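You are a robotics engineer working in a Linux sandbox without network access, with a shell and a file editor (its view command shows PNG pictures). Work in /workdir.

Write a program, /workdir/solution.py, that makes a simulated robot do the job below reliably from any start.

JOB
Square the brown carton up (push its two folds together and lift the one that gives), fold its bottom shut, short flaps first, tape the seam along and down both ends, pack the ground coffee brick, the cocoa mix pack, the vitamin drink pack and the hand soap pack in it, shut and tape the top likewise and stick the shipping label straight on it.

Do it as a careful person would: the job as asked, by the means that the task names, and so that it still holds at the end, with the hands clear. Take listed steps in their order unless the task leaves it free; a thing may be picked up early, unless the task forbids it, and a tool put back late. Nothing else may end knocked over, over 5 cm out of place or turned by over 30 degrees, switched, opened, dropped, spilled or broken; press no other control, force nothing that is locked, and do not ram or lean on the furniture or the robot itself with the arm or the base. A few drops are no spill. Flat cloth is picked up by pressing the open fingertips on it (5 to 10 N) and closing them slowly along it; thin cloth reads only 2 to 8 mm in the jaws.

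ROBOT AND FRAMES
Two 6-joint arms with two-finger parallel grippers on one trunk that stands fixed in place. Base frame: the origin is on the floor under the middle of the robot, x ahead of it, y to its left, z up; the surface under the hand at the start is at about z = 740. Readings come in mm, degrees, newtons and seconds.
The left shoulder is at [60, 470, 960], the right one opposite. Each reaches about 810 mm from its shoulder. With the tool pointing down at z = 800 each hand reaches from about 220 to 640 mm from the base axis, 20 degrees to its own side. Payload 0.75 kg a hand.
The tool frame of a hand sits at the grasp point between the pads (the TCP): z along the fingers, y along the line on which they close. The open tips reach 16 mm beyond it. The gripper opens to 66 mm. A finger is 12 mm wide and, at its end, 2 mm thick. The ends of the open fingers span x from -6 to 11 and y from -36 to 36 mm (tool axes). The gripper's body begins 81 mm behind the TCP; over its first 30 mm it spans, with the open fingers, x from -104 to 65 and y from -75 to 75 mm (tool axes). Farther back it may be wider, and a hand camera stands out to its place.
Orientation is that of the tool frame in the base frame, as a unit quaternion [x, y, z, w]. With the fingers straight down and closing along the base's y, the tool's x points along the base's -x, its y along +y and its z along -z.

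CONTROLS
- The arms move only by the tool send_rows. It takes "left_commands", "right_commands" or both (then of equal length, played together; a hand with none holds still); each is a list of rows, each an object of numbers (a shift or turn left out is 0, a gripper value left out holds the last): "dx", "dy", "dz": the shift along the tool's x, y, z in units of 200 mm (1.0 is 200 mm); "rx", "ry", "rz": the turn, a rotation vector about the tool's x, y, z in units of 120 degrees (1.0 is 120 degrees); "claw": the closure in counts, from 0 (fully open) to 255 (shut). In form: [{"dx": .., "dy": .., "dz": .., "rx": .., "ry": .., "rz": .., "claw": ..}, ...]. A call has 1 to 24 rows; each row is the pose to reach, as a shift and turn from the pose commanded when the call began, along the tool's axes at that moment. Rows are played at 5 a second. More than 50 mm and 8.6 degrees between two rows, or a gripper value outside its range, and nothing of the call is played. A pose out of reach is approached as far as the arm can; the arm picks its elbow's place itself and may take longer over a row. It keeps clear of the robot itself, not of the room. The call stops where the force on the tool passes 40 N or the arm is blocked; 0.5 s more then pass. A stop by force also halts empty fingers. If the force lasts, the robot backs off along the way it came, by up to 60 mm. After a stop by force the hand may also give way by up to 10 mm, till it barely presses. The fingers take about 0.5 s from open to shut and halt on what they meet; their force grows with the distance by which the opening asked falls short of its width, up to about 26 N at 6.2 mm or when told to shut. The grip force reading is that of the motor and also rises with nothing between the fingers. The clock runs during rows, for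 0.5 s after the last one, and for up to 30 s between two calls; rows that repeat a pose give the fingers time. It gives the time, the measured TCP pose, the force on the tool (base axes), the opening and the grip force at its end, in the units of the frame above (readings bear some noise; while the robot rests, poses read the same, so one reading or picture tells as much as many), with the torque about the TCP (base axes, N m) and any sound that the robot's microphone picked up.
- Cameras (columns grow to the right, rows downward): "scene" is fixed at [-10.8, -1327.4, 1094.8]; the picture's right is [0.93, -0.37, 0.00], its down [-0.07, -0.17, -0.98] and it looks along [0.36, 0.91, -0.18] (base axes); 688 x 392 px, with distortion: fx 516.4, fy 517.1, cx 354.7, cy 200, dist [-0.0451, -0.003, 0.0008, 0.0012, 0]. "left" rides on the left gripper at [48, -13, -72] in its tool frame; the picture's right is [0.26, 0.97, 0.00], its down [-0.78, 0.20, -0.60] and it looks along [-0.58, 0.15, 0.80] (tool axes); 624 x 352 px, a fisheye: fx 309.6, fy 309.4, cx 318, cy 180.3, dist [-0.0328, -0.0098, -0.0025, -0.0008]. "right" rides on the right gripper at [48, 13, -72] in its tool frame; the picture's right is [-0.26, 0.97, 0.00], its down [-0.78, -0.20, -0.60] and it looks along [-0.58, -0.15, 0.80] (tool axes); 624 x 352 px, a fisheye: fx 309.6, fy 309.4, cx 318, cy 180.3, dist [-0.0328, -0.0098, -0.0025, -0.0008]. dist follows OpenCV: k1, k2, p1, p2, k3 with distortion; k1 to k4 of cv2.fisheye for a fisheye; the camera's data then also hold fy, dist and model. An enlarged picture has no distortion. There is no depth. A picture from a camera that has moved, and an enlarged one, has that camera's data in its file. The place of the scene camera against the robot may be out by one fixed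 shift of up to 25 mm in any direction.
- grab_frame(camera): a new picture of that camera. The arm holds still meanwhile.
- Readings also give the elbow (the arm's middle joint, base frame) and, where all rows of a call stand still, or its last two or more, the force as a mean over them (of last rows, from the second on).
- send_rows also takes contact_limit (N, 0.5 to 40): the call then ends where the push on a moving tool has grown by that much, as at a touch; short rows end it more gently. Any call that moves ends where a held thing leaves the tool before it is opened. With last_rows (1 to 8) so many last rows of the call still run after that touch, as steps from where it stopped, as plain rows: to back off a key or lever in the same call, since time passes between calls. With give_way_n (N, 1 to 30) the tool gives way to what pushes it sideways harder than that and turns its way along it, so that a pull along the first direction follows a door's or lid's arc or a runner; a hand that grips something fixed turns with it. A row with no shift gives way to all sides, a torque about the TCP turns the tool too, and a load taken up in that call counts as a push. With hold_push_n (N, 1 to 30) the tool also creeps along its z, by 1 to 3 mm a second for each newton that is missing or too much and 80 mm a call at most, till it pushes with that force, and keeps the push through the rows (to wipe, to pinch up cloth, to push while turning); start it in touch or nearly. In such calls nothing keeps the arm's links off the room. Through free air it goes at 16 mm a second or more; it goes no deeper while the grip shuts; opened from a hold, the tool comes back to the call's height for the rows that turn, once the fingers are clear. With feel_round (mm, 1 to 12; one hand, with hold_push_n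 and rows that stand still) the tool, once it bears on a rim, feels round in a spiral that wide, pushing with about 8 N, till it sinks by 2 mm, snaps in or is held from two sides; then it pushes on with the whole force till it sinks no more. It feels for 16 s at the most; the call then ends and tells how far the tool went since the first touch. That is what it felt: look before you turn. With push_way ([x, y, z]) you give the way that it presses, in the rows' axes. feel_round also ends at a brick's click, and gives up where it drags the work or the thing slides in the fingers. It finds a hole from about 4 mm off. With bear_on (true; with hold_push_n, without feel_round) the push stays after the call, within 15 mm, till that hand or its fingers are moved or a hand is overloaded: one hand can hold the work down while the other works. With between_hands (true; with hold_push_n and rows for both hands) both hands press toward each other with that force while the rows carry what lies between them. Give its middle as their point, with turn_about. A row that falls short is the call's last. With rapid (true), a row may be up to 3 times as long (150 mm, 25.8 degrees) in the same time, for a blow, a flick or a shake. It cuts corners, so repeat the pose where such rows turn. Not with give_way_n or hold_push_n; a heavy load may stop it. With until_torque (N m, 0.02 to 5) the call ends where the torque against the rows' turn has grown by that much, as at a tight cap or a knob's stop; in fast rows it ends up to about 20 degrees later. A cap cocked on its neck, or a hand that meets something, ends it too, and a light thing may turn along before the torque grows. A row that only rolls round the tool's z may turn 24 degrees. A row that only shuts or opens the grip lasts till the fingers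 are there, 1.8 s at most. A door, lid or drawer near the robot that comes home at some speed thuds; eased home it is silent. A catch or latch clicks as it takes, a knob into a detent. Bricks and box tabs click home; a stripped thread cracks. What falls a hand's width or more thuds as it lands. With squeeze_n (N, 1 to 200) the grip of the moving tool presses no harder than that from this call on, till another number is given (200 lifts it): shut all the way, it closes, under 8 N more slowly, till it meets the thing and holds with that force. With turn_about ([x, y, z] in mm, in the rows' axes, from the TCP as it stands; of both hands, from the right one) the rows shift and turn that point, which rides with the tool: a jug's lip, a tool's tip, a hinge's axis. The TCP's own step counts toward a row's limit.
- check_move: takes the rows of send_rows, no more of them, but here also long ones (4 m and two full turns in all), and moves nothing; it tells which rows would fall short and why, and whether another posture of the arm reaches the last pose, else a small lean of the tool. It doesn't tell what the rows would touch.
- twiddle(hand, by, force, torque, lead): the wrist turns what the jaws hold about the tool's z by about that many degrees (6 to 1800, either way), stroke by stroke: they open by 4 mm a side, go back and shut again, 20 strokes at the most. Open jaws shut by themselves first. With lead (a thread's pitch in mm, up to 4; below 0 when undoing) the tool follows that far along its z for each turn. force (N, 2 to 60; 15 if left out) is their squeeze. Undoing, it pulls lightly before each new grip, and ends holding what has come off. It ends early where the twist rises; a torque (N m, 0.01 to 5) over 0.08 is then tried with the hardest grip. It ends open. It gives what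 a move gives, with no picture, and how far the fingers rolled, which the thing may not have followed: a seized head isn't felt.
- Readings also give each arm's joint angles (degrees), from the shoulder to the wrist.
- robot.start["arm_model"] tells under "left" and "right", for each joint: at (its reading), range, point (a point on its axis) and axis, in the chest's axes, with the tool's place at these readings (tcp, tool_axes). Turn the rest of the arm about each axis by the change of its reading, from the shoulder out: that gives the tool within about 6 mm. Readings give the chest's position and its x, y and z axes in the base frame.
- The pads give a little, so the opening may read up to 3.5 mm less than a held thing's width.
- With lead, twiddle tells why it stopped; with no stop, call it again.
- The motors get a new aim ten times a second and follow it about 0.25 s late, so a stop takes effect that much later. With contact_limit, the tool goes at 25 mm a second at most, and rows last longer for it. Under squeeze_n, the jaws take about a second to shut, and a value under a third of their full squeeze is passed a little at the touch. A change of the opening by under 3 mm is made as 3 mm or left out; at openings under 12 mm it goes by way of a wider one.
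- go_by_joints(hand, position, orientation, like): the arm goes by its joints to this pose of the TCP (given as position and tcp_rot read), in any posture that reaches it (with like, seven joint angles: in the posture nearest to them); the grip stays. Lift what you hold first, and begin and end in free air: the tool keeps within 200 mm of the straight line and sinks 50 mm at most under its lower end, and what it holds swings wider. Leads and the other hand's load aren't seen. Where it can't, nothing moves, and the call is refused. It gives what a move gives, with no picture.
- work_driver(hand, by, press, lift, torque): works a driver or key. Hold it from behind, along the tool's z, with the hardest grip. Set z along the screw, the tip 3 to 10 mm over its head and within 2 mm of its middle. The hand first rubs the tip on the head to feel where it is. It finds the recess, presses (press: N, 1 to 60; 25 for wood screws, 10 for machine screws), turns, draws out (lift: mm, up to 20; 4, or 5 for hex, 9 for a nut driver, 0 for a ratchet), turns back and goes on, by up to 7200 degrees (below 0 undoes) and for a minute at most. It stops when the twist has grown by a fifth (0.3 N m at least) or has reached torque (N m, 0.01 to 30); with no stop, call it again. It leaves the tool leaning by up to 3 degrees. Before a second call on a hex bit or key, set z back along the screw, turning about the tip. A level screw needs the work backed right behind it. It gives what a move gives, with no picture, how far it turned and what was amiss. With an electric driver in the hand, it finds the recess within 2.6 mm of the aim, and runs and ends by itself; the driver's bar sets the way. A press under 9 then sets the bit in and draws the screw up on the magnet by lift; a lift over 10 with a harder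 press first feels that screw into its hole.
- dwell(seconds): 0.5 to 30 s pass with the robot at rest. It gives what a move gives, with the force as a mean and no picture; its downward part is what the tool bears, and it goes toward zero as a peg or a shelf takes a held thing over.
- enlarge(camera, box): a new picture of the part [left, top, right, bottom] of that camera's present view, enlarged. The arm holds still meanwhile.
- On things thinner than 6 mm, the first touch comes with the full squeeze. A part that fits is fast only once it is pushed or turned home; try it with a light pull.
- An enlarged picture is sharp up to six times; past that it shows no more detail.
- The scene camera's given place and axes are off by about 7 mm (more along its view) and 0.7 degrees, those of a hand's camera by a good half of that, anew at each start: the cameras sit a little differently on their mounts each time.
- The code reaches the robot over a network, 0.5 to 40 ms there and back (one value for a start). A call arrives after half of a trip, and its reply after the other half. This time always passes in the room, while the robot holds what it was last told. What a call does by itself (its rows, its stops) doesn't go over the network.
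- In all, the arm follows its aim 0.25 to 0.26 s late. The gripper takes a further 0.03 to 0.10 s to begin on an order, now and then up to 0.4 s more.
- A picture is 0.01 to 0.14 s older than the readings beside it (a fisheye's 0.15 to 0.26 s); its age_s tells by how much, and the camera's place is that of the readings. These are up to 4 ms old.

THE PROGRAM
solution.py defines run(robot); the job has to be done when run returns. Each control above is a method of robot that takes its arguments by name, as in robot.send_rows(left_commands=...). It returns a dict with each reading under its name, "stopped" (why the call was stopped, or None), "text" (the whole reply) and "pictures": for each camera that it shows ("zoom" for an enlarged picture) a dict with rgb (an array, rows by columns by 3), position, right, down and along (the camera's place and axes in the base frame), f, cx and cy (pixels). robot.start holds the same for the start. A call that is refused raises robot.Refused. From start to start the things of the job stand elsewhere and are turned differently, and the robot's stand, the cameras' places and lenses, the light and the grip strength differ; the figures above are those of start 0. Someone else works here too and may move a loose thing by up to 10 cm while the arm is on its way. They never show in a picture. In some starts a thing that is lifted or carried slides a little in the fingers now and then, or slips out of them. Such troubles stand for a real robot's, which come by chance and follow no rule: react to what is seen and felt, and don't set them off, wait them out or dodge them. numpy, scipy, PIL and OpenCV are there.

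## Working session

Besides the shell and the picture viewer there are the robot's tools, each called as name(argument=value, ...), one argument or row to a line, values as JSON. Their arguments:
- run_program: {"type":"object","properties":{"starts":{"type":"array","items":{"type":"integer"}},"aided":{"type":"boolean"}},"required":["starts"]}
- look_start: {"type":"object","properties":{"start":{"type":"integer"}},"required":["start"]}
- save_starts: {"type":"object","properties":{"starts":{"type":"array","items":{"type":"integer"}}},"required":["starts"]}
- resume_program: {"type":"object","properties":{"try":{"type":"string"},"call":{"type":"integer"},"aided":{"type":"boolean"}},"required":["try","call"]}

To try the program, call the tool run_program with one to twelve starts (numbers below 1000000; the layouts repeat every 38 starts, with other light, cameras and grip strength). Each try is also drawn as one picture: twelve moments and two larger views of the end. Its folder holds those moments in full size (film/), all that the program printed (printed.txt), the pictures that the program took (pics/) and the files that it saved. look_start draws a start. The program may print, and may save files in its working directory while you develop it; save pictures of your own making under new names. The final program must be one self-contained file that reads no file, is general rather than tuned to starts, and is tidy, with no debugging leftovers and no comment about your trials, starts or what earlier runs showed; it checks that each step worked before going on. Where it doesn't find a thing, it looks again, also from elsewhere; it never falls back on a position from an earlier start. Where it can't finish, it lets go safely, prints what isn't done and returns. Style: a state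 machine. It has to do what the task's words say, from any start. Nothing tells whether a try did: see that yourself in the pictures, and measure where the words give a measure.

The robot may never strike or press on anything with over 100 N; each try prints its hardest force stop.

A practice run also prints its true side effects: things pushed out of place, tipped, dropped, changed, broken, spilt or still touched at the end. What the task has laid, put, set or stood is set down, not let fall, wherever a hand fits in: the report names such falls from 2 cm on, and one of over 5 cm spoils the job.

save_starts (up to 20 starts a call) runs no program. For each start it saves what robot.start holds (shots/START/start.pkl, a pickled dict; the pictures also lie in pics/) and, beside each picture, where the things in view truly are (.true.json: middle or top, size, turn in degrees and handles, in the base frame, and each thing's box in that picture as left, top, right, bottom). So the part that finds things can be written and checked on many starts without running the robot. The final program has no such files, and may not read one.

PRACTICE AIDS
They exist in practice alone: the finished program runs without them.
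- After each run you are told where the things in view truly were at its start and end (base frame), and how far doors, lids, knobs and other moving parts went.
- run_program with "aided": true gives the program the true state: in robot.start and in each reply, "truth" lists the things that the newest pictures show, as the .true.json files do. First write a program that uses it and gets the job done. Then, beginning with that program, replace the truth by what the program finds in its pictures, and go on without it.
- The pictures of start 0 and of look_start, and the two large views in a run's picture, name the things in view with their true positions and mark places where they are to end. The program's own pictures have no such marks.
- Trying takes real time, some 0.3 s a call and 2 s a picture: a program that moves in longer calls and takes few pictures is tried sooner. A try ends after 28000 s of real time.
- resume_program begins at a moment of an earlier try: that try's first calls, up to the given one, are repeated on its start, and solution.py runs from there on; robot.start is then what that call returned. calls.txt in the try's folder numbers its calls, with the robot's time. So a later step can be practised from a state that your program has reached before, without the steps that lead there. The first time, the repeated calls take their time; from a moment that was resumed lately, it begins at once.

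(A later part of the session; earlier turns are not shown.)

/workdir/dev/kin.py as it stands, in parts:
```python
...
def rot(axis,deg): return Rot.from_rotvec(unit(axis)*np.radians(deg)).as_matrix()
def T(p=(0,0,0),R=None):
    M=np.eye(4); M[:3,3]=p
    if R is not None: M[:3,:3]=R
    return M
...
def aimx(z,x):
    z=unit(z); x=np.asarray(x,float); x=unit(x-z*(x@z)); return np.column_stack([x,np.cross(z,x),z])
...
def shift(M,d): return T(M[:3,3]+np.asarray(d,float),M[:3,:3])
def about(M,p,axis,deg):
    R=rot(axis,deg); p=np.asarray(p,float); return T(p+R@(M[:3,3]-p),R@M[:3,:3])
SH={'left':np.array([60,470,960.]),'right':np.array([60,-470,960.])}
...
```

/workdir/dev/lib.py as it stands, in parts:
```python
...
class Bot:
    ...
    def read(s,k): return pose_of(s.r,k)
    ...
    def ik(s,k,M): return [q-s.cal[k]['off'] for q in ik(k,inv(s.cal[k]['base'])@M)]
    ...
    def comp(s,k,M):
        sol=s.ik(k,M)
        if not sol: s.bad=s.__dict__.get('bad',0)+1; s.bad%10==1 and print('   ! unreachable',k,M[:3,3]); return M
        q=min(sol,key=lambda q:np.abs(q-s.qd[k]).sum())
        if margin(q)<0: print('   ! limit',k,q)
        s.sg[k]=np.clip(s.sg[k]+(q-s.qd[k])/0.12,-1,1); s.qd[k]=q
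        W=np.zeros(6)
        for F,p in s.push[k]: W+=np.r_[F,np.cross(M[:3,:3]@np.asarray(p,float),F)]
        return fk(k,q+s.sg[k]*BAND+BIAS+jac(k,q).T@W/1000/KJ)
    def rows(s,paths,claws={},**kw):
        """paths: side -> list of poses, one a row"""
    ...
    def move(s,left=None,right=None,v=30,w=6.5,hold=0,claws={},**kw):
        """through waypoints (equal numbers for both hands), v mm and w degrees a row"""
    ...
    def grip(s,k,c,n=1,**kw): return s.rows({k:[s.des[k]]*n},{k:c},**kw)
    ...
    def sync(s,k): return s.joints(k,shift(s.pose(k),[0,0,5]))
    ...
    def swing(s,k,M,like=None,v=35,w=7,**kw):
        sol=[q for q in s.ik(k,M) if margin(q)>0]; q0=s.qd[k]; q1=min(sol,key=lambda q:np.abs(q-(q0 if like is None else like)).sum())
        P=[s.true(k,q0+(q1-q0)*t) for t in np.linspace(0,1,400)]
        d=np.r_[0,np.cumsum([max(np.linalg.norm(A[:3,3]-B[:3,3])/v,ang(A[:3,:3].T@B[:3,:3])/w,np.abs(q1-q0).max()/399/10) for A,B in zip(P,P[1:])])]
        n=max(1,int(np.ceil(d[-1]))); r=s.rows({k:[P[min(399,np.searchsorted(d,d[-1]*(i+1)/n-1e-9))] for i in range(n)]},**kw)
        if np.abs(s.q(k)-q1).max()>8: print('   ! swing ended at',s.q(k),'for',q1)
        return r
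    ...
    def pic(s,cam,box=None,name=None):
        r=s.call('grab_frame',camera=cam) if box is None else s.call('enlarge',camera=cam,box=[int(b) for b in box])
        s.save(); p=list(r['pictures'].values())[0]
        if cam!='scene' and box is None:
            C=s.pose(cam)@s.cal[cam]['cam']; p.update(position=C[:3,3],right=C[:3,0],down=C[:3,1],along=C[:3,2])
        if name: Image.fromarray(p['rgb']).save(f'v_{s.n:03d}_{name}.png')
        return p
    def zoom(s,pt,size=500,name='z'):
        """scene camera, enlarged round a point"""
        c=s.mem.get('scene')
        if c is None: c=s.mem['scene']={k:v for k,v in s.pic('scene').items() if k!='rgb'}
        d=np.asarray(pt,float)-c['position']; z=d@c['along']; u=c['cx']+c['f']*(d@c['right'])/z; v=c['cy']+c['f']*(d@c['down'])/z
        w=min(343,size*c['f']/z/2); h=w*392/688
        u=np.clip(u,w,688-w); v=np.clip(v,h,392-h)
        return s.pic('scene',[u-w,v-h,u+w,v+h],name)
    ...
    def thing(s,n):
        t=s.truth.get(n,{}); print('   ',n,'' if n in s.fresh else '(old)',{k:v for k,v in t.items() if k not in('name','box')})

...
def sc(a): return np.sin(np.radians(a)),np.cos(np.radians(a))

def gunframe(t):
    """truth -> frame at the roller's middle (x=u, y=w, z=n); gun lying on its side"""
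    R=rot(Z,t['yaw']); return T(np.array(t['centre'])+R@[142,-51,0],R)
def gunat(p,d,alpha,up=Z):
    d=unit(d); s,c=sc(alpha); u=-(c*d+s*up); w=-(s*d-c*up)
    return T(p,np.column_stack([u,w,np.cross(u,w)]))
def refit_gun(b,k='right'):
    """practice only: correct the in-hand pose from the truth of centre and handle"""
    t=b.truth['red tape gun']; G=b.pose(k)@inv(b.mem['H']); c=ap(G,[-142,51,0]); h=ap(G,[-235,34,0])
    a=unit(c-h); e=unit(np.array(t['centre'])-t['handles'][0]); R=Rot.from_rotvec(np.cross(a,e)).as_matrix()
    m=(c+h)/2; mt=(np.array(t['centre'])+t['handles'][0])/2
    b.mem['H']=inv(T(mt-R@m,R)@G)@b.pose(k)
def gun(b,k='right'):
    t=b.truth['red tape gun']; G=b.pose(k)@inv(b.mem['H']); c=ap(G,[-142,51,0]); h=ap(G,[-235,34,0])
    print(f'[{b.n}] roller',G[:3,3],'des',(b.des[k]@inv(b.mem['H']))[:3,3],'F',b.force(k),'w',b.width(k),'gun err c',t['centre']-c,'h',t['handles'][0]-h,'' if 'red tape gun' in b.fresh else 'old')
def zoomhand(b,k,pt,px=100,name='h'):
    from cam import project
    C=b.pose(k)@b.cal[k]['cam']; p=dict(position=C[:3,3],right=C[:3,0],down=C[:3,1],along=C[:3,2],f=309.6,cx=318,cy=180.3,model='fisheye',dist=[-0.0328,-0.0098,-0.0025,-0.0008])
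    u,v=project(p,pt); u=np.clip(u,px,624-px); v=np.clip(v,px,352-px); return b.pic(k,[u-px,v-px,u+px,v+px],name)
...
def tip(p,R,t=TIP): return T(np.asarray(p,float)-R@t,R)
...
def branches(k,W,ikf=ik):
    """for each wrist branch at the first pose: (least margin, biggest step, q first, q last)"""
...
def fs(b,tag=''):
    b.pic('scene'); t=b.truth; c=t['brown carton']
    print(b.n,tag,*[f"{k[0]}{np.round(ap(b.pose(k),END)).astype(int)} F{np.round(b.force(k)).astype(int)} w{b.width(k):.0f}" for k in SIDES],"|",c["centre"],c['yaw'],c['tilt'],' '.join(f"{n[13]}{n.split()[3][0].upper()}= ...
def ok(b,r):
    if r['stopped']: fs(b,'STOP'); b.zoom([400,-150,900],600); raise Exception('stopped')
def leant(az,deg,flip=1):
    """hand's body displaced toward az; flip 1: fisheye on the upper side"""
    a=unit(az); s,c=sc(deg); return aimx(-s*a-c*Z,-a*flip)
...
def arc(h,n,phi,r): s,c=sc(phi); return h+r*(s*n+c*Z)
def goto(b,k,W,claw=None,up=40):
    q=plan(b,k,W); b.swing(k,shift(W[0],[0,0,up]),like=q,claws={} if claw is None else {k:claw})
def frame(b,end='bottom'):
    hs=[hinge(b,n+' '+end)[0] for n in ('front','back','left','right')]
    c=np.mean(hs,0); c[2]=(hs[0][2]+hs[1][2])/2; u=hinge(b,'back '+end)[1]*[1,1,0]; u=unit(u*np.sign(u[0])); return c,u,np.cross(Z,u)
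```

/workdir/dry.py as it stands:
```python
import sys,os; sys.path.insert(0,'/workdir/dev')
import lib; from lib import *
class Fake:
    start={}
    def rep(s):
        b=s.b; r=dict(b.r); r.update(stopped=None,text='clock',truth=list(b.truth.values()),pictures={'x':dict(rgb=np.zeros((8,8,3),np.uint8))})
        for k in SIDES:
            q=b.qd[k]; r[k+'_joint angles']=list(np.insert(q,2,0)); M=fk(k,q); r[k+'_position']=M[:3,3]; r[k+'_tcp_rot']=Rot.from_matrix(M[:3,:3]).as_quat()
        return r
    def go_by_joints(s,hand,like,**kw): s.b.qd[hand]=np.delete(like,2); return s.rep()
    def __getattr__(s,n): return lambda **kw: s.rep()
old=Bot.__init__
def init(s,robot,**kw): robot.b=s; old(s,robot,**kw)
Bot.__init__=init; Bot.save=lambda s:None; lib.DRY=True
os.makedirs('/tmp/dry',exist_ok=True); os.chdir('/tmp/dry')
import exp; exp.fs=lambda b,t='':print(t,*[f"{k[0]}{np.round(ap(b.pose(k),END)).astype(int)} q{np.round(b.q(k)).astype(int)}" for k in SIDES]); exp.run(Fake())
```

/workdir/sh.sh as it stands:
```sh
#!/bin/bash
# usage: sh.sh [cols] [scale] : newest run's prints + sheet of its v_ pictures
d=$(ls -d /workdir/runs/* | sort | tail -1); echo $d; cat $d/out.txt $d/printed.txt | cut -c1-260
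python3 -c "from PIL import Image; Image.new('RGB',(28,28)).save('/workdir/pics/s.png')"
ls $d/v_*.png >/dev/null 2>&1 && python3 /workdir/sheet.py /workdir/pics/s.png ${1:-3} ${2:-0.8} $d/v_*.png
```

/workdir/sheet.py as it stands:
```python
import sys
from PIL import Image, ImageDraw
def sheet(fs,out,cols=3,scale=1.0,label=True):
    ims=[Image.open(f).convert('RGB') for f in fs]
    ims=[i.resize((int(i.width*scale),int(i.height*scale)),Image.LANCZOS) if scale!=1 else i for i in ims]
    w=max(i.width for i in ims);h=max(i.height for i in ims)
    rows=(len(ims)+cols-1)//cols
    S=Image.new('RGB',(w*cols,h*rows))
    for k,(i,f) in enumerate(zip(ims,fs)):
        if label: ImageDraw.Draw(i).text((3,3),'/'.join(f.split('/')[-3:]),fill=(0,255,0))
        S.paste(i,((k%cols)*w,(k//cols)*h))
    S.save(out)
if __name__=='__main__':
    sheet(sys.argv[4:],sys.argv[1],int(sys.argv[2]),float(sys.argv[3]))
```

```bash
cd /workdir
python3 - <<'E'
s=open('dev/lib.py').read()
s=s.replace("        sol=s.ik(k,M)\n        if not sol: s.bad","        M=shift(M,s.mem.get('bias'+k,0)); sol=s.ik(k,M)\n        if not sol: s.bad")
open('dev/lib.py','w').write(s)
E
cat > dev/steps.py <<'E'
from lib import *
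import lib
L,R_='left','right'
DRY=hasattr(lib,'DRY')
def fr(b,end):
    if DRY: return b.mem['dry']
    return frame(b,end)
def spread_left(b,F):
    c,u,v=F; h=c+77*v; ax=np.cross(Z,v)
    G0=T(h+58*Z,leant(-u,24,-1))
    def G(phi): return about(G0,h,ax,phi)
    A=T(G0[:3,3],G(14)[:3,:3])
    W=[A@T([0,0,-45]),A,G(14),G(40),G(60),G(80),G(60),G(40)]
    goto(b,L,W,60,0); b.move(left=W[1],v=12); b.move(left=W[2],v=4,claws={L:[110,160,210,255]}); b.grip(L,255)
    ok(b,b.move(left=W[3:],v=10)); b.grip(L,100); b.move(left=[W[-1]@T([0,0,-50]),shift(W[-1]@T([0,0,-60]),[0,110,30])])
def short(b,F,sg):
    """sg 1 far, -1 near"""
    c,u,v=F; k=R_; n=-sg*u; h=c+sg*110*u-4*Z+18*v; ax=np.cross(Z,n)
    G0=T(h+60*Z,leant(-v,16,-1))
    def G(phi): return about(G0,h,ax,phi)
    sy=-np.sign(G0[:3,1]@n)
    def Fg(w): return np.array([0,w/2*sy,16])
    def P(phi,r,l,w,y=0): return tip(arc(h,n,phi,r)-y*v,G(l)[:3,:3],Fg(w))
    A=T(G0[:3,3],G(8)[:3,:3])
    W1=[A@T([0,0,-42]),A,G(8),G(25),G(57)]
    W2=[P(59,44,57,w) for w in (20,42,64)]
    W3=[P(phi,r,le,64,3) for phi,r,le in ((70,44,50),(80,44,38),(92,44,25),(110,44,10),(122,44,5))]
    W4=[shift(P(100,48,5,64,3),10*Z),shift(P(90,48,5,64,3),105*Z)]
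    goto(b,k,W1+W2+W3+W4,60,0); ok(b,b.move(right=W1[1:3],v=12)); b.grip(k,255)
    ok(b,b.move(right=W1[3:],v=8))
    b.push[k]=[(-3*Z,Fg(0))]
    b.rows({k:[W2[0]]*2+[W2[1]]*2+[W2[2]]*2},{k:[178,178,93,93,8,8]})
    b.push[k]=[(-3*Z,Fg(64))]
    ok(b,b.move(right=W3,v=7,hold=1)); fs(b,'deep'); b.push[k]=[]
    b.move(right=W4,v=15); fs(b,'short')
def longs(b,F):
    c,u,v=F; k=R_; l=L
    b.move(right=shift(b.des[k],-170*v+15*Z),claws={k:255})
    s,co=sc(30); R=rot(u,-15)@aimx(s*u-co*Z,-v); Fg=np.array([0,34*np.sign(R[:,1]@u),16])
    W=[tip(c+a*u+36*v+z*Z,R,Fg) for a,z in ((58,110),(58,45),(54,15),(47,-2))]
    goto(b,l,W,0,0); b.move(left=W[1],v=12); b.push[l]=[(-4*Z,END)]; b.move(left=W[2],v=6); b.push[l]=[(-8*Z,END)]; b.move(left=W[3],v=5); fs(b,'hold')
    c,u,v=fr(b,b.mem['end']); h=c-75*v+35*u; R=leant(-v,45,1)
    def P(phi,r=58): s,co=sc(phi); return tip(arc(h,v,phi,r)+7*(-co*v+s*Z),R,END)
    W=[shift(P(0),-30*v+60*Z),shift(P(0),-15*v)]+[P(a) for a in range(0,91,15)]
    goto(b,k,W,255,0); b.move(right=W[1],v=12); ok(b,b.move(right=W[2:6],v=6))
    b.push[k]=[(-4*Z+3*v,END)]; ok(b,b.move(right=W[6:8],v=6)); b.push[k]=[(-9*Z,END)]; b.move(right=W[8],v=5); fs(b,'right long')
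    b.push[l]=[]; b.move(left=[b.des[l]@T([0,0,-90]),shift(b.des[l]@T([0,0,-90]),60*v+30*Z)],v=14)
    h=c+75*v-45*u; R=rot(v,-15)@leant(v,40,1)
    def P(phi,r=58): s,co=sc(phi); return tip(arc(h,-v,phi,r)+7*(co*v+s*Z),R,END)
    W=[shift(P(-36),45*v+80*Z),shift(P(-36),40*v),P(-36),P(-15)]+[P(a) for a in range(0,91,15)]
    goto(b,l,W,255,0); b.move(left=W[1:3],v=12); ok(b,b.move(left=W[3:-2],v=7))
    b.push[l]=[(-6*Z,END)]; b.move(left=W[-2:],v=6); fs(b,'shut')
    b.push[l]=[]; b.move(left=shift(b.des[l],15*v+75*Z),v=12)
    R=rot(Z,-20)@leant(-u,38,-1)
    W=[tip(c-62*u+z*Z,R,END) for z in (75,55,3)]
    goto(b,l,W,0,0); b.move(left=W[1],v=12); b.push[l]=[(-10*Z,END)]; b.move(left=W[2],v=7)
    b.push[k]=[]; b.move(right=shift(b.des[k],-100*v+110*Z),v=20); fs(b,'span')
def fetch_gun(b):
    k=R_; G=gunframe(b.truth['red tape gun']); s,co=sc(30); H=T([-40-142,34,-10],aimx([s,0,-co],X)); b.mem['H']=H; b.mem['G0']=G
    W=[shift(G@H,[0,0,150]),G@H@T([0,0,-50]),G@H]
    goto(b,k,W,90,60); b.move(right=W,v=20); b.grip(k,255); b.mem['biasright']=np.array([-2,0,11.]); b.move(right=shift(W[-1],[0,0,200]),v=15)
def gunpose(b,F,a,z,al): c,u,v=F; return gunat(c+a*u+z*Z,-u,al)@b.mem['H']
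E
cat > dev/exp.py <<'E'
from steps import *
def run(robot):
    b=Bot(robot,cal=18,resume=('027_start18',61)); b.verb=160; k='right'; l='left'; b.mem['end']='bottom'
    b.sync(l); c,u,v=frame(b); print(c,u)
    W=np.array([385,-105,c[2]]); yaw=-12-np.degrees(np.arctan2(u[1],u[0])); b.mem['dry']=(W,rot(Z,-12)@X,rot(Z,-12)@Y)
    D=shift(about(b.des[k],c,Z,yaw),W-c); b.move(right=[shift(b.des[k],[0,0,12]),shift(D,[0,0,12]),D],v=12,w=4); fs(b,'moved')
    spread_left(b,fr(b,'bottom')); b.grip(k,100); b.move(right=shift(b.des[k],[0,0,70])); fs(b,'spread')
    short(b,fr(b,'bottom'),1); short(b,fr(b,'bottom'),-1); longs(b,fr(b,'bottom')); F=b.mem['F']=fr(b,'bottom'); c,u,v=F
    fetch_gun(b)
    def P(*a): return gunpose(b,F,*a)
    W=[shift(P(145,-45,85),-160*v),P(145,-45,85),P(124,-45,85),P(124,0,85),P(110,14,78),P(0,14,60),P(-110,14,40),P(-124,0,35),P(-124,-45,35),P(-124,-45,50)]
    print(branches(k,W,b.ik))
    b.swing(k,W[0],like=[4,35,58,64,87,-96]); b.move(right=W[1],v=20,hold=2); b.pic('scene'); gun(b); b.zoom(c,600); fs(b,'ready')
    if DRY:
        for M in W: print(b.ik(k,M)[0],np.linalg.norm(M[:3,3]-200*M[:3,2]-SH[k]))
E
sed -i "s/^import exp; exp.fs=\(lambda.*\]); \)exp.run/lib.fs=\1import exp; exp.run/" dry.py; tail -1 dry.py; python3 dry.py
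```

```text
lib.fs=lambda b,t='':print(t,*[f"{k[0]}{np.round(ap(b.pose(k),END)).astype(int)} q{np.round(b.q(k)).astype(int)}" for k in SIDES]); import exp; exp.run(Fake())
[ 400.8 -144.5  921. ] [ 1. -0. -0.]
moved l[417 173 985] q[ 25  10  94  37  65 106] r[ 368 -182  958] q[41 15 86  3 82 53]
   plan left (37, 15, array([58, 28, 62, -7, 63, 53]), array([48, 21, 91, 33, 27, 24]))
spread l[ 397  146 1026] q[ 32  -4 110  41  40   8] r[ 368 -182 1028] q[41 14 75  3 95 53]
   plan right (37, 9, array([ 35,  30,  56,   8,  80, -44]), array([ 42,  21,  67,   9,  79, -37]))
deep l[ 397  146 1026] q[ 32  -4 110  41  40   8] r[428 -99 891] q[ 41  27  83  10  58 -41]
short l[ 397  146 1026] q[ 32  -4 110  41  40   8] r[ 418  -97 1019] q[ 42  21  67   9  79 -37]
   plan right (23, 3, array([ 52,  11,  85,  18,  76, -28]), array([ 44,  18,  71,  16,  83, -34]))
deep l[ 397  146 1026] q[ 32  -4 110  41  40   8] r[348 -82 891] q[ 46  22  91  18  60 -39]
short l[ 397  146 1026] q[ 32  -4 110  41  40   8] r[ 359  -84 1019] q[ 44  18  71  16  83 -34]
   plan left (21, 5, array([ 61,  44,  34, -12,  71, 145]), array([ 61,  42,  60, -16,  49, 154]))
hold l[409 -78 903] q[ 61  42  60 -16  49 154] r[ 323 -250 1034] q[ 28  -7 102  19  82 -51]
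   plan right (56, 3, array([ 16,  -4, 108,  49,  63, 100]), array([ 28,  14, 108,  59,  43,  92]))
right long l[409 -78 903] q[ 61  42  60 -16  49 154] r[ 416 -129  928] q[ 28  14 108  59  43  92]
   plan left (40, 3, array([ 41,   8,  90,  38,  53, 101]), array([ 55,  30,  80,  36,  36, 109]))
shut l[345 -79 928] q[ 55  30  80  36  36 109] r[ 416 -129  928] q[ 28  14 108  59  43  92]
   plan left (35, 3, array([ 72,  33,  60, -25,  60,  50]), array([ 72,  35,  69, -30,  49,  58]))
span l[324 -92 924] q[ 72  35  69 -30  49  58] r[ 395 -227 1038] q[ 15  -4 108  49  64  99]
   plan right (36, 15, array([-22,  -5, 132,  35,  34, 124]), array([-22,  22, 137, 114,  20,  41]))
[(43, 36, array([   1,   14,   91,   67,   72, -101]), array([ 82, -11, 131, -99,  27,  69])), (-112, 36, array([   1,   14,   91, -113,  -65,   79]), array([  82,  -11,  131, -279,  -21,  249]))]
[115] roller [ 524.8 -135.1  887. ] des [ 526.8 -135.1  876. ] F [0.4 0.6 1.5] w 2.2 gun err c [-123.4 -382.9 -263.9] h [-187.9 -421.1 -355.1] 
ready l[324 -92 924] q[ 72  35  69 -30  49  58] r[ 548 -116 1063] q[ 20  26  70  61  60 -83]
[   0.9   14.1   90.7   66.8   71.8 -101.4] 455.2933497052381
[ 19.6  26.7  71.   62.4  58.9 -84.5] 515.108594428755
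[ 20.9  23.   76.9  63.4  56.6 -86. ] 499.13238936460107
[ 20.9  22.   69.8  58.7  61.  -77.7] 518.7950078048093
[ 24.5  13.6  79.9  57.6  53.6 -82.5] 491.4588119016013
[ 48.2 -10.2 113.4  45.1  20.5 -80.4] 375.6897637270792
[ 87.6 -12.8 126.8 -89.3  35.8  50.7] 324.6938807904582
[ 94.1  -8.4 129.1 -96.9  44.4  58.4] 315.82473752361324
[  94.1   -2.7  133.3 -107.3   47.    72.5] 297.01227183694846
[ 82.3 -10.7 130.9 -98.9  27.5  68.9] 305.5948896078876
```

```bash
cd /workdir; sed -i "s/W=np.array(\[385,-105,c\[2\]\])/W=np.array([385,-105,919.])/" dev/exp.py
```

```text
(no output)
```

resume_program(
  try="027_start18",
  call=61,
  aided=true,
)

```text
start 18: the program ran to its end; ended at 192 s after 66 calls; force stops 0; side effects: wj carton back bottom is still touched; wj carton front bottom is still touched; wj gun is still touched; picture: runs/045_start18/film.png
truly, at the start (base frame, mm): brown carton middle [420.0, -135.0, 742.0], turned -90.0 degrees; ground coffee brick middle [335.0, 60.0, 760.0], turned 0.0 degrees; brown carton inside top [375.0, -135.0, 818.0], turned -90.0 degrees; cocoa mix pack middle [321.0, 220.0, 758.0], turned 137.0 degrees; vitamin drink pack middle [428.0, 107.0, 755.0], turned -84.0 degrees; hand soap pack middle [451.0, 198.0, 755.0], turned 174.0 degrees; shipping label middle [545.0, 100.0, 815.0], turned -90.0 degrees; brown carton front bottom flap middle [331.0, -135.0, 742.0], turned to 0.0 degrees (shut 90.0, open 0.0); brown carton left bottom flap middle [335.0, -100.0, 748.0], turned to 0.0 degrees (shut 90.0, open 0.0); label feeder middle [571.0, 100.0, 777.0], turned -90.0 degrees; brown carton left wall middle [420.0, -100.0, 748.0], turned to 2.0 degrees (shut 90.0, open 0.0); brown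 carton back bottom flap middle [331.0, -285.0, 751.0], turned to 0.0 degrees (shut 90.0, open 0.0); brown carton back wall middle [420.0, -285.0, 751.0], turned to 178.0 degrees (shut 90.0, open 0.0); brown carton right bottom flap middle [335.0, -320.0, 744.0], turned to -0.0 degrees (shut 90.0, open 0.0); brown carton left top flap middle [505.0, -100.0, 748.0], turned to 0.0 degrees (shut 90.0, open 0.0); brown carton front top flap middle [509.0, -135.0, 742.0], turned to 0.0 degrees (shut 90.0, open 0.0)
truly, at the end (base frame, mm): brown carton middle [397.0, -35.0, 866.0], turned 173.0 degrees; ground coffee brick middle [335.0, 60.0, 760.0], turned 0.0 degrees; brown carton inside top [388.0, -111.0, 911.0], turned 173.0 degrees; cocoa mix pack middle [321.0, 220.0, 758.0], turned 137.0 degrees; vitamin drink pack middle [419.0, 130.0, 755.0], turned -85.0 degrees; hand soap pack middle [451.0, 198.0, 755.0], turned 174.0 degrees; shipping label middle [545.0, 100.0, 815.0], turned -90.0 degrees; brown carton right bottom flap middle [311.0, -104.0, 913.0], turned to 90.0 degrees (shut 90.0, open 0.0); red tape gun middle [568.0, -126.0, 1013.0], turned 62.0 degrees; brown carton right wall middle [274.0, -98.0, 866.0], turned to 87.4 degrees (shut 90.0, open 0.0); brown carton back bottom flap middle [377.0, -148.0, 917.0], turned to 90.3 degrees (shut 90.0, open 0.0); brown carton front bottom flap middle [392.0, -73.0, 917.0], turned to 90.3 degrees (shut 90.0, open 0.0); brown carton back wall middle [373.0, -186.0, 866.0], turned to 92.6 degrees (shut 90.0, open 0.0); brown carton left bottom flap middle [458.0, -117.0, 913.0], turned to 90.0 degrees (shut 90.0, open 0.0); brown carton right top flap middle [274.0, -97.0, 781.0], turned to -0.0 degrees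 (shut 90.0, open 0.0); brown carton back top flap middle [373.0, -185.0, 778.0], turned to 2.3 degrees (shut 90.0, open 0.0)
truly, parts that move: brown carton front bottom flap turns from 90 (shut) to 0 (open) degrees: 0 at the start, -41.2 to 90.4 on the way, 90.3 at the end; brown carton left bottom flap turns from 90 (shut) to 0 (open) degrees: 0 at the start, 0 to 138.4 on the way, 90 at the end; brown carton left wall turns from 90 (shut) to 0 (open) degrees: 2 at the start, 2 to 134.9 on the way, 87.4 at the end; brown carton back bottom flap turns from 90 (shut) to 0 (open) degrees: 0 at the start, -4.3 to 90.7 on the way, 90.3 at the end; brown carton back wall turns from 90 (shut) to 0 (open) degrees: 178 at the start, 45.1 to 178 on the way, 92.6 at the end; brown carton right bottom flap turns from 90 (shut) to 0 (open) degrees: -0 at the start, -2.7 to 132.2 on the way, 90 at the end; brown carton left top flap turns from 90 (shut) to 0 (open) degrees: 0 at the start, 0 to 0 on the way, -0 at the end; brown carton front top flap turns from 90 (shut) to 0 (open) degrees: 0 at the start, -1.6 to 1.3 on the way, -1.6 at the end
```

```bash
cd /workdir; ./sh.sh 2 1 | grep -v plan
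```

```text
/workdir/runs/045_start18
[ 401.  -144.8  921. ] [ 1. -0. -0.]
64 moved l[415 174 979] F[-4  2 -1] w0 r[ 368 -180  952] F[0 0 5] w2 | [407.0, -32.0, 869.0] 168.0 90 bB=0 bT=0 fB=0 fT=1? lB=0 lT=0? lW=83 rB=-0 rT=-0
74 spread l[ 395  145 1021] F[ 3 -3  0] w40 r[ 367 -178 1023] F[ 0  0 -3] w40 | [403.0, -29.0, 866.0] 168.0 90 bB=-0 bT=0 fB=-35 fT=1? lB=0 lT=0 lW=85 rB=-0 rT=-0?
81 deep l[ 394  146 1022] F[ 2 -2 -1] w40 r[422 -94 885] F[-6 -2  4] w64 | [379.0, -30.0, 869.0] 170.0 90 bB=-0 bT=0 fB=-35 fT=1 lB=138 lT=-0 lW=91 rB=-3? rT=-0?
83 short l[ 394  146 1022] F[ 1 -1  0] w40 r[ 414  -94 1007] F[-1 -1 -2] w64 | [386.0, -34.0, 866.0] 170.0 90 bB=-0 bT=0? fB=-35 fT=1 lB=72 lT=-0 lW=88 rB=-1 rT=-0?
90 deep l[ 393  146 1023] F[ 1 -1  1] w40 r[337 -86 899] F[ 3  2 10] w63 | [409.0, -38.0, 871.0] 170.0 90 bB=-0 bT=0 fB=-34 fT=1 lB=72 lT=-0? lW=88 rB=132? rT=-0
92 short l[ 393  146 1023] F[ 0 -1  0] w40 r[ 346  -90 1009] F[-1  0 -3] w64 | [409.0, -39.0, 866.0] 171.0 90 bB=-0 bT=1 fB=-34 fT=1 lB=72 lT=-0? lW=87 rB=132? rT=-0
98 hold l[421 -80 892] F[ 6 -5 10] w66 r[ 313 -258 1030] F[2 1 1] w0 | [399.0, -33.0, 866.0] 173.0 90 bB=-0 bT=2 fB=-40 fT=-0 lB=96 lT=-0 lW=87 rB=132? rT=-0?
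105 right long l[419 -79 891] F[0 5 7] w66 r[ 422 -133  919] F[ 0 -4 12] w0 | [397.0, -33.0, 866.0] 173.0 90 bB=91 bT=1? fB=-41 fT=-0 lB=98 lT=-0 lW=87 rB=104 rT=-0?
111 shut l[349 -82 919] F[ 2  4 11] w0 r[ 422 -131  920] F[ 2 -3 14] w0 | [397.0, -31.0, 866.0] 173.0 90 bB=90 bT=-0 fB=90 fT=1 lB=94 lT=-0? lW=87 rB=95 rT=-0?
117 span l[ 322 -103  922] F[-3  0 22] w66 r[ 409 -229 1030] F[-1  0 -3] w0 | [397.0, -34.0, 866.0] 173.0 90 bB=90 bT=2 fB=90 fT=-2 lB=90 lT=-0? lW=87? rB=90 rT=-0
[(37, 69, array([   1,   20,   83,   66,   77, -102]), array([  79,  -16,  137, -111,   21,   77])), (-121, 69, array([   1,   20,   83, -114,  -70,   78]), array([  79,  -16,  137, -291,  -14,  257]))]
[125] roller [ 526.5 -129.3  869.2] des [ 528.4 -127.7  872. ] F [-6.8 -2.6 -5.7] w 21.8 gun err c [ 0.3  5.9 -1.4] h [ -1.7 -10.2  -2. ] 
127 ready l[ 322 -103  922] F[-2  0 21] w66 r[ 552 -105 1045] F[-7 -3 -6] w22 | [397.0, -35.0, 866.0] 173.0 90 bB=90 bT=2 fB=90 fT=-2? lB=90 lT=-0? lW=87? rB=90 rT=-0
```

```bash
cd /workdir
cat > dev/exp.py <<'E'
from steps import *
def run(robot):
    b=Bot(robot,cal=18,resume=('045_start18',127)); b.verb=260; k='right'; l='left'
    b.pic(k,name='r'); gun(b); refit_gun(b); gun(b); F=b.mem['F']; c,u,v=F
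    def P(*a): return gunpose(b,F,*a)
    ro=inv(b.mem['H'])[:3,3]
    b.move(right=P(135,-45,85),v=8,hold=1); b.pic('scene'); gun(b)
    b.push[k]=[(-6*u,ro)]; b.move(right=P(123,-45,85),v=4,hold=2); b.pic('scene'); gun(b); b.zoom(c+110*u,250); print(b.r['text'][-200:])
    b.move(right=P(123,-20,85),v=5); b.pic('scene'); gun(b)
    b.move(right=P(123,0,85),v=5); b.pic('scene'); gun(b); b.zoom(c+110*u,250)
    b.push[k]=[(-4*u-4*Z,ro)]; b.move(right=[P(121,8,83),P(112,12,80)],v=4)
    b.push[k]=[(-8*Z,ro)]; b.move(right=P(80,12,78),v=6); b.pic('scene'); gun(b); b.zoom(c+80*u,250)
    b.move(right=P(40,12,75),v=6); b.pic('scene'); gun(b); b.zoom(c+80*u,250); fs(b)
E
python3 dry.py | tail -3
```

```text
[141] roller [ 461.9 -119.9  940. ] des [ 463.9 -119.9  929. ] F [-6.8 -2.6 -5.7] w 21.8 gun err c [ 85.9  -3.7 -76.5] h [ 96.6 -20.  -72.9] 
[144] roller [ 422.2 -115.1  940. ] des [ 424.2 -115.1  929. ] F [-6.8 -2.6 -5.7] w 21.8 gun err c [133.4  -9.4 -77.4] h [148.6 -26.3 -71.8] 
 l[ 326 -101  920] q[ 73  39  63 -31  54  62] r[ 409  -88 1128] q[ 35   2  88  40  51 -68]
```

resume_program(
  try="045_start18",
  call=127,
  aided=true,
)

```text
start 18: the program ran to its end; ended at 206 s after 19 calls; force stops 0; side effects: wj carton back bottom is still touched; wj carton front bottom is still touched; wj gun is still touched; picture: runs/046_start18/film.png
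truly, at the start (base frame, mm): brown carton middle [420.0, -135.0, 742.0], turned -90.0 degrees; ground coffee brick middle [335.0, 60.0, 760.0], turned 0.0 degrees; brown carton inside top [375.0, -135.0, 818.0], turned -90.0 degrees; cocoa mix pack middle [321.0, 220.0, 758.0], turned 137.0 degrees; vitamin drink pack middle [428.0, 107.0, 755.0], turned -84.0 degrees; hand soap pack middle [451.0, 198.0, 755.0], turned 174.0 degrees; shipping label middle [545.0, 100.0, 815.0], turned -90.0 degrees; brown carton front bottom flap middle [331.0, -135.0, 742.0], turned to 0.0 degrees (shut 90.0, open 0.0); brown carton left bottom flap middle [335.0, -100.0, 748.0], turned to 0.0 degrees (shut 90.0, open 0.0); label feeder middle [571.0, 100.0, 777.0], turned -90.0 degrees; brown carton left wall middle [420.0, -100.0, 748.0], turned to 2.0 degrees (shut 90.0, open 0.0); brown carton back bottom flap middle [331.0, -285.0, 751.0], turned to 0.0 degrees (shut 90.0, open 0.0); brown carton back wall middle [420.0, -285.0, 751.0], turned to 178.0 degrees (shut 90.0, open 0.0); brown carton right bottom flap middle [335.0, -320.0, 744.0], turned to -0.0 degrees (shut 90.0, open 0.0); brown carton left top flap middle [505.0, -100.0, 748.0], turned to 0.0 degrees (shut 90.0, open 0.0); brown carton front top flap middle [509.0, -135.0, 742.0], turned to 0.0 degrees (shut 90.0, open 0.0)
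truly, at the end (base frame, mm): brown carton middle [395.0, -35.0, 866.0], turned 173.0 degrees; ground coffee brick middle [335.0, 60.0, 760.0], turned 0.0 degrees; brown carton inside top [386.0, -112.0, 911.0], turned 173.0 degrees; cocoa mix pack middle [321.0, 220.0, 758.0], turned 137.0 degrees; vitamin drink pack middle [419.0, 130.0, 755.0], turned -85.0 degrees; hand soap pack middle [451.0, 198.0, 755.0], turned 174.0 degrees; shipping label middle [545.0, 100.0, 815.0], turned -90.0 degrees; brown carton right bottom flap middle [309.0, -104.0, 913.0], turned to 90.0 degrees (shut 90.0, open 0.0); red tape gun middle [443.0, -118.0, 1080.0], turned -16.0 degrees; brown carton right wall middle [272.0, -98.0, 866.0], turned to 87.4 degrees (shut 90.0, open 0.0); brown carton back bottom flap middle [375.0, -149.0, 917.0], turned to 90.3 degrees (shut 90.0, open 0.0); brown carton front bottom flap middle [391.0, -73.0, 917.0], turned to 90.3 degrees (shut 90.0, open 0.0); brown carton back wall middle [370.0, -187.0, 866.0], turned to 92.6 degrees (shut 90.0, open 0.0); brown carton left bottom flap middle [456.0, -119.0, 913.0], turned to 90.0 degrees (shut 90.0, open 0.0); brown carton right top flap middle [272.0, -98.0, 781.0], turned to -0.0 degrees (shut 90.0, open 0.0); brown carton back top flap middle [371.0, -185.0, 778.0], turned to 2.4 degrees (shut 90.0, open 0.0)
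truly, parts that move: brown carton front bottom flap turns from 90 (shut) to 0 (open) degrees: 0 at the start, -41.2 to 90.4 on the way, 90.3 at the end; brown carton left bottom flap turns from 90 (shut) to 0 (open) degrees: 0 at the start, 0 to 138.4 on the way, 90 at the end; brown carton left wall turns from 90 (shut) to 0 (open) degrees: 2 at the start, 2 to 90.6 on the way, 87.4 at the end; brown carton back bottom flap turns from 90 (shut) to 0 (open) degrees: 0 at the start, -0.7 to 90.7 on the way, 90.3 at the end; brown carton back wall turns from 90 (shut) to 0 (open) degrees: 178 at the start, 89.4 to 178 on the way, 92.6 at the end; brown carton right bottom flap turns from 90 (shut) to 0 (open) degrees: -0 at the start, -2.7 to 132.2 on the way, 90 at the end; brown carton left top flap turns from 90 (shut) to 0 (open) degrees: 0 at the start, 0 to 0 on the way, -0 at the end; brown carton front top flap turns from 90 (shut) to 0 (open) degrees: 0 at the start, -1.6 to 1.3 on the way, -1.6 at the end
```

```bash
cd /workdir; ./sh.sh 2 1 | grep -v plan
```

```text
/workdir/runs/046_start18
[128] roller [ 526.5 -129.3  869.2] des [ 528.4 -127.7  872. ] F [-6.8 -2.6 -5.7] w 21.8 gun err c [-0.7  1.9  0.6] h [-0.7 -2.2  1. ] 
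[128] roller [ 525.6 -121.6  870.3] des [ 527.6 -120.   873.1] F [-6.8 -2.6 -5.7] w 21.8 gun err c [ 0.   0.  -0.1] h [-0.  -0.   0.1] 
[130] roller [ 514.2 -130.2  859.6] des [ 518.5 -126.5  872. ] F [ 8.   2.2 -3.7] w 21.8 gun err c [-0.3 -0.3  0.1] h [-0.2  0.6  1.1] 
[132] roller [ 496.5 -126.9  861.9] des [ 506.6 -125.1  872. ] F [12.5  1.1 -3.1] w 22.6 gun err c [2.4 0.  0.4] h [-3.8  1.4 -0.9] 
[240.0, -399.1, 1197.0]
right joints allow a turn about the tool's z of: [250.0, -90.0]
chest position: [-0.3, 0.0, 959.9]
chest axes: [[1.0, 0.0, 0.0001], [0.0, 1.0, -0.0001], [-0.0001, 0.0001, 1.0]]
   ! 134 ['heard: rip']
[135] roller [ 494.5 -126.3  888.5] des [ 506.6 -125.1  897. ] F [ 3.3 -1.1 -7. ] w 22.6 gun err c [ 3.1 -0.5  0.9] h [-4.3 -0.3 -0.4] 
   ! 136 ['heard: rip']
[137] roller [ 495.  -125.6  907.7] des [ 506.6 -125.1  917. ] F [ 2.5 -0.5 -7.4] w 22.6 gun err c [ 2.3 -0.9  0.8] h [-5.2  0.3 -0.6] 
[141] roller [ 480.  -140.9  907.6] des [ 463.9 -119.9  929. ] F [13.9  1.4 -3.3] w 23.7 gun err c [5.1 0.  2.8] h [-7.7  0.  -2.6] 
[144] roller [ 424.7 -123.3  924.3] des [ 424.2 -115.1  929. ] F [5.9 1.8 4.3] w 24.4 gun err c [5.9 0.6 5.4] h [-8.8  3.8 -2.8] 
146  l[ 321 -104  922] F[-2  4 20] w66 r[ 416  -92 1098] F[6 2 4] w24 | [395.0, -35.0, 866.0] 173.0 90 bB=90 bT=2 fB=90 fT=-2? lB=90 lT=-0? lW=87? rB=90 rT=-0
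```

View /workdir/pics/s.png

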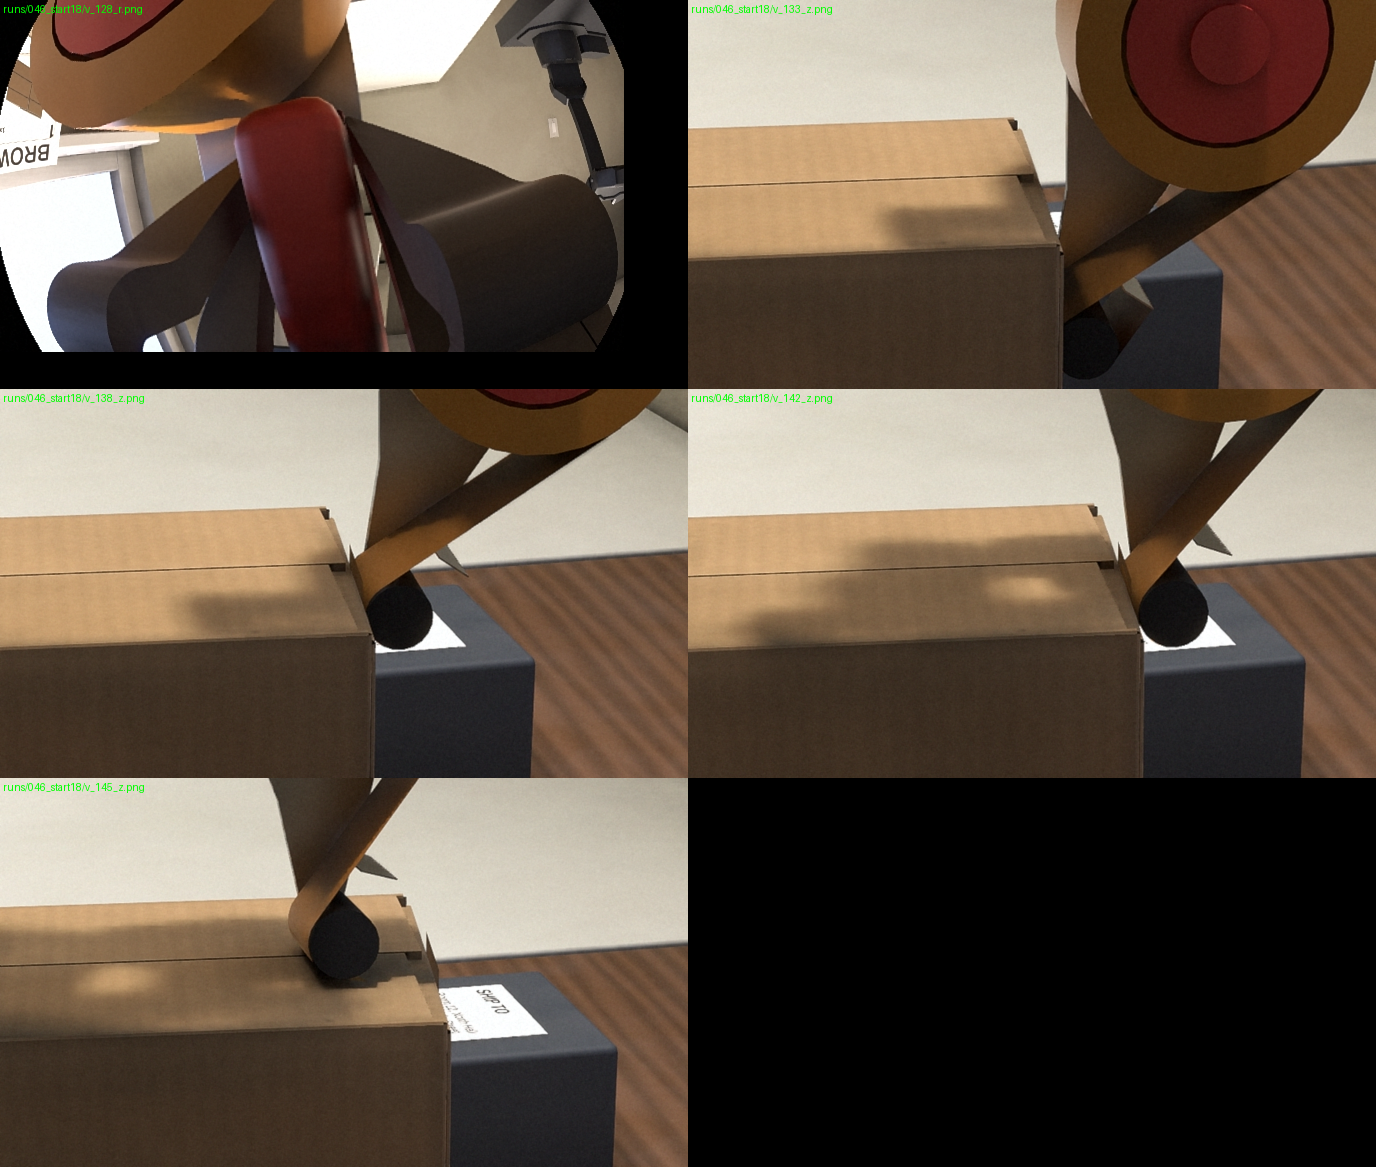

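```bash
cd /workdir
cat > dev/exp.py <<'E'
from steps import *
def run(robot):
    b=Bot(robot,cal=18,resume=('046_start18',146)); b.verb=260; k='right'; l='left'
    F=b.mem['F']; c,u,v=F
    b.pic(l,name='l'); zoomhand(b,l,c+90*u,60); b.zoom(c+95*u,130)
    print(sorted(b.truth)); b.thing('red tape gun')
    refit_gun(b); ro=inv(b.mem['H'])[:3,3]; gun(b)
    G=b.des[k]@inv(b.mem['H'])
    b.push[k]=[(-10*Z,ro)]
    for i in range(3):
        b.move(right=shift(b.des[k],-12*u),v=4); b.pic('scene'); gun(b)
    b.zoom(c+50*u,250); b.pic(l,name='l')
E

```

```text
(no output)
```

resume_program(
  try="046_start18",
  call=146,
  aided=true,
)

```text
start 18: the program ran to its end; ended at 212 s after 11 calls; force stops 0; side effects: wj carton back bottom is still touched; wj carton front bottom is still touched; wj gun is still touched; picture: runs/047_start18/film.png
truly, at the start (base frame, mm): brown carton middle [420.0, -135.0, 742.0], turned -90.0 degrees; ground coffee brick middle [335.0, 60.0, 760.0], turned 0.0 degrees; brown carton inside top [375.0, -135.0, 818.0], turned -90.0 degrees; cocoa mix pack middle [321.0, 220.0, 758.0], turned 137.0 degrees; vitamin drink pack middle [428.0, 107.0, 755.0], turned -84.0 degrees; hand soap pack middle [451.0, 198.0, 755.0], turned 174.0 degrees; shipping label middle [545.0, 100.0, 815.0], turned -90.0 degrees; brown carton front bottom flap middle [331.0, -135.0, 742.0], turned to 0.0 degrees (shut 90.0, open 0.0); brown carton left bottom flap middle [335.0, -100.0, 748.0], turned to 0.0 degrees (shut 90.0, open 0.0); label feeder middle [571.0, 100.0, 777.0], turned -90.0 degrees; brown carton left wall middle [420.0, -100.0, 748.0], turned to 2.0 degrees (shut 90.0, open 0.0); brown carton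 back bottom flap middle [331.0, -285.0, 751.0], turned to 0.0 degrees (shut 90.0, open 0.0); brown carton back wall middle [420.0, -285.0, 751.0], turned to 178.0 degrees (shut 90.0, open 0.0); brown carton right bottom flap middle [335.0, -320.0, 744.0], turned to -0.0 degrees (shut 90.0, open 0.0); brown carton left top flap middle [505.0, -100.0, 748.0], turned to 0.0 degrees (shut 90.0, open 0.0); brown carton front top flap middle [509.0, -135.0, 742.0], turned to 0.0 degrees (shut 90.0, open 0.0)
truly, at the end (base frame, mm): brown carton middle [395.0, -35.0, 866.0], turned 173.0 degrees; ground coffee brick middle [335.0, 60.0, 760.0], turned 0.0 degrees; brown carton inside top [386.0, -112.0, 911.0], turned 173.0 degrees; cocoa mix pack middle [321.0, 220.0, 758.0], turned 137.0 degrees; vitamin drink pack middle [419.0, 130.0, 755.0], turned -85.0 degrees; hand soap pack middle [451.0, 198.0, 755.0], turned 174.0 degrees; shipping label middle [545.0, 100.0, 815.0], turned -90.0 degrees; brown carton right bottom flap middle [309.0, -104.0, 913.0], turned to 90.0 degrees (shut 90.0, open 0.0); red tape gun middle [406.0, -114.0, 1080.0], turned -16.0 degrees; brown carton right wall middle [272.0, -98.0, 866.0], turned to 87.4 degrees (shut 90.0, open 0.0); brown carton back bottom flap middle [375.0, -149.0, 917.0], turned to 90.3 degrees (shut 90.0, open 0.0); brown carton front bottom flap middle [391.0, -73.0, 917.0], turned to 90.3 degrees (shut 90.0, open 0.0); brown carton back wall middle [370.0, -187.0, 866.0], turned to 92.6 degrees (shut 90.0, open 0.0); brown carton left bottom flap middle [456.0, -119.0, 913.0], turned to 90.0 degrees (shut 90.0, open 0.0); brown carton right top flap middle [272.0, -98.0, 781.0], turned to -0.0 degrees (shut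 90.0, open 0.0); brown carton back top flap middle [371.0, -186.0, 778.0], turned to 2.4 degrees (shut 90.0, open 0.0)
truly, parts that move: brown carton front bottom flap turns from 90 (shut) to 0 (open) degrees: 0 at the start, 0 to 90.3 on the way, 90.3 at the end; brown carton left bottom flap turns from 90 (shut) to 0 (open) degrees: 0 at the start, 0 to 90 on the way, 90 at the end; brown carton left wall turns from 90 (shut) to 0 (open) degrees: 2 at the start, 2 to 87.4 on the way, 87.4 at the end; brown carton back bottom flap turns from 90 (shut) to 0 (open) degrees: 0 at the start, 0 to 90.3 on the way, 90.3 at the end; brown carton back wall turns from 90 (shut) to 0 (open) degrees: 178 at the start, 92.6 to 178 on the way, 92.6 at the end; brown carton right bottom flap turns from 90 (shut) to 0 (open) degrees: -0 at the start, -0 to 90 on the way, 90 at the end; brown carton left top flap turns from 90 (shut) to 0 (open) degrees: 0 at the start, 0 to 0 on the way, 0 at the end; brown carton front top flap turns from 90 (shut) to 0 (open) degrees: 0 at the start, 0 to 0 on the way, 0 at the end
```

```bash
cd /workdir; ./sh.sh 2 1 | grep -v plan
```

```text
/workdir/runs/047_start18
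['brown carton', 'brown carton back bottom flap', 'brown carton back top flap', 'brown carton back wall', 'brown carton front bottom flap', 'brown carton front top flap', 'brown carton inside', 'brown carton left bottom flap', 'brown carton left top flap', 'br
    red tape gun  {'centre': [443.0, -118.0, 1080.0], 'size': [307.0, 125.0, 58.0], 'yaw': -16.0, 'tilt': 84, 'foot_top_z': [913.0, 1248.0], 'handles': [[388.0, -107.0, 1157.0]]}
[149] roller [ 456.8 -128.2  930.4] des [ 456.2 -120.6  934.9] F [5.9 1.8 4.3] w 24.4 gun err c [ 0.2 -0.  -0.3] h [-0.2  0.   0.3] 
[151] roller [ 441.1 -126.3  930.3] des [ 444.3 -119.2  934.9] F [4.8 1.6 5.5] w 24.4 gun err c [-0.  -0.  -0.4] h [-0.1  0.3 -0. ] 
[153] roller [ 428.2 -124.2  930.7] des [ 432.4 -117.7  934.9] F [5.2 2.2 5.3] w 24.4 gun err c [ 0.1  0.2 -0.9] h [ 0.2  0.6 -0.4] 
[155] roller [ 417.1 -123.1  930.3] des [ 420.5 -116.3  934.9] F [4.7 1.8 6.6] w 24.4 gun err c [ 0.4  0.2 -0.5] h [0.5 0.6 0. ] 
```

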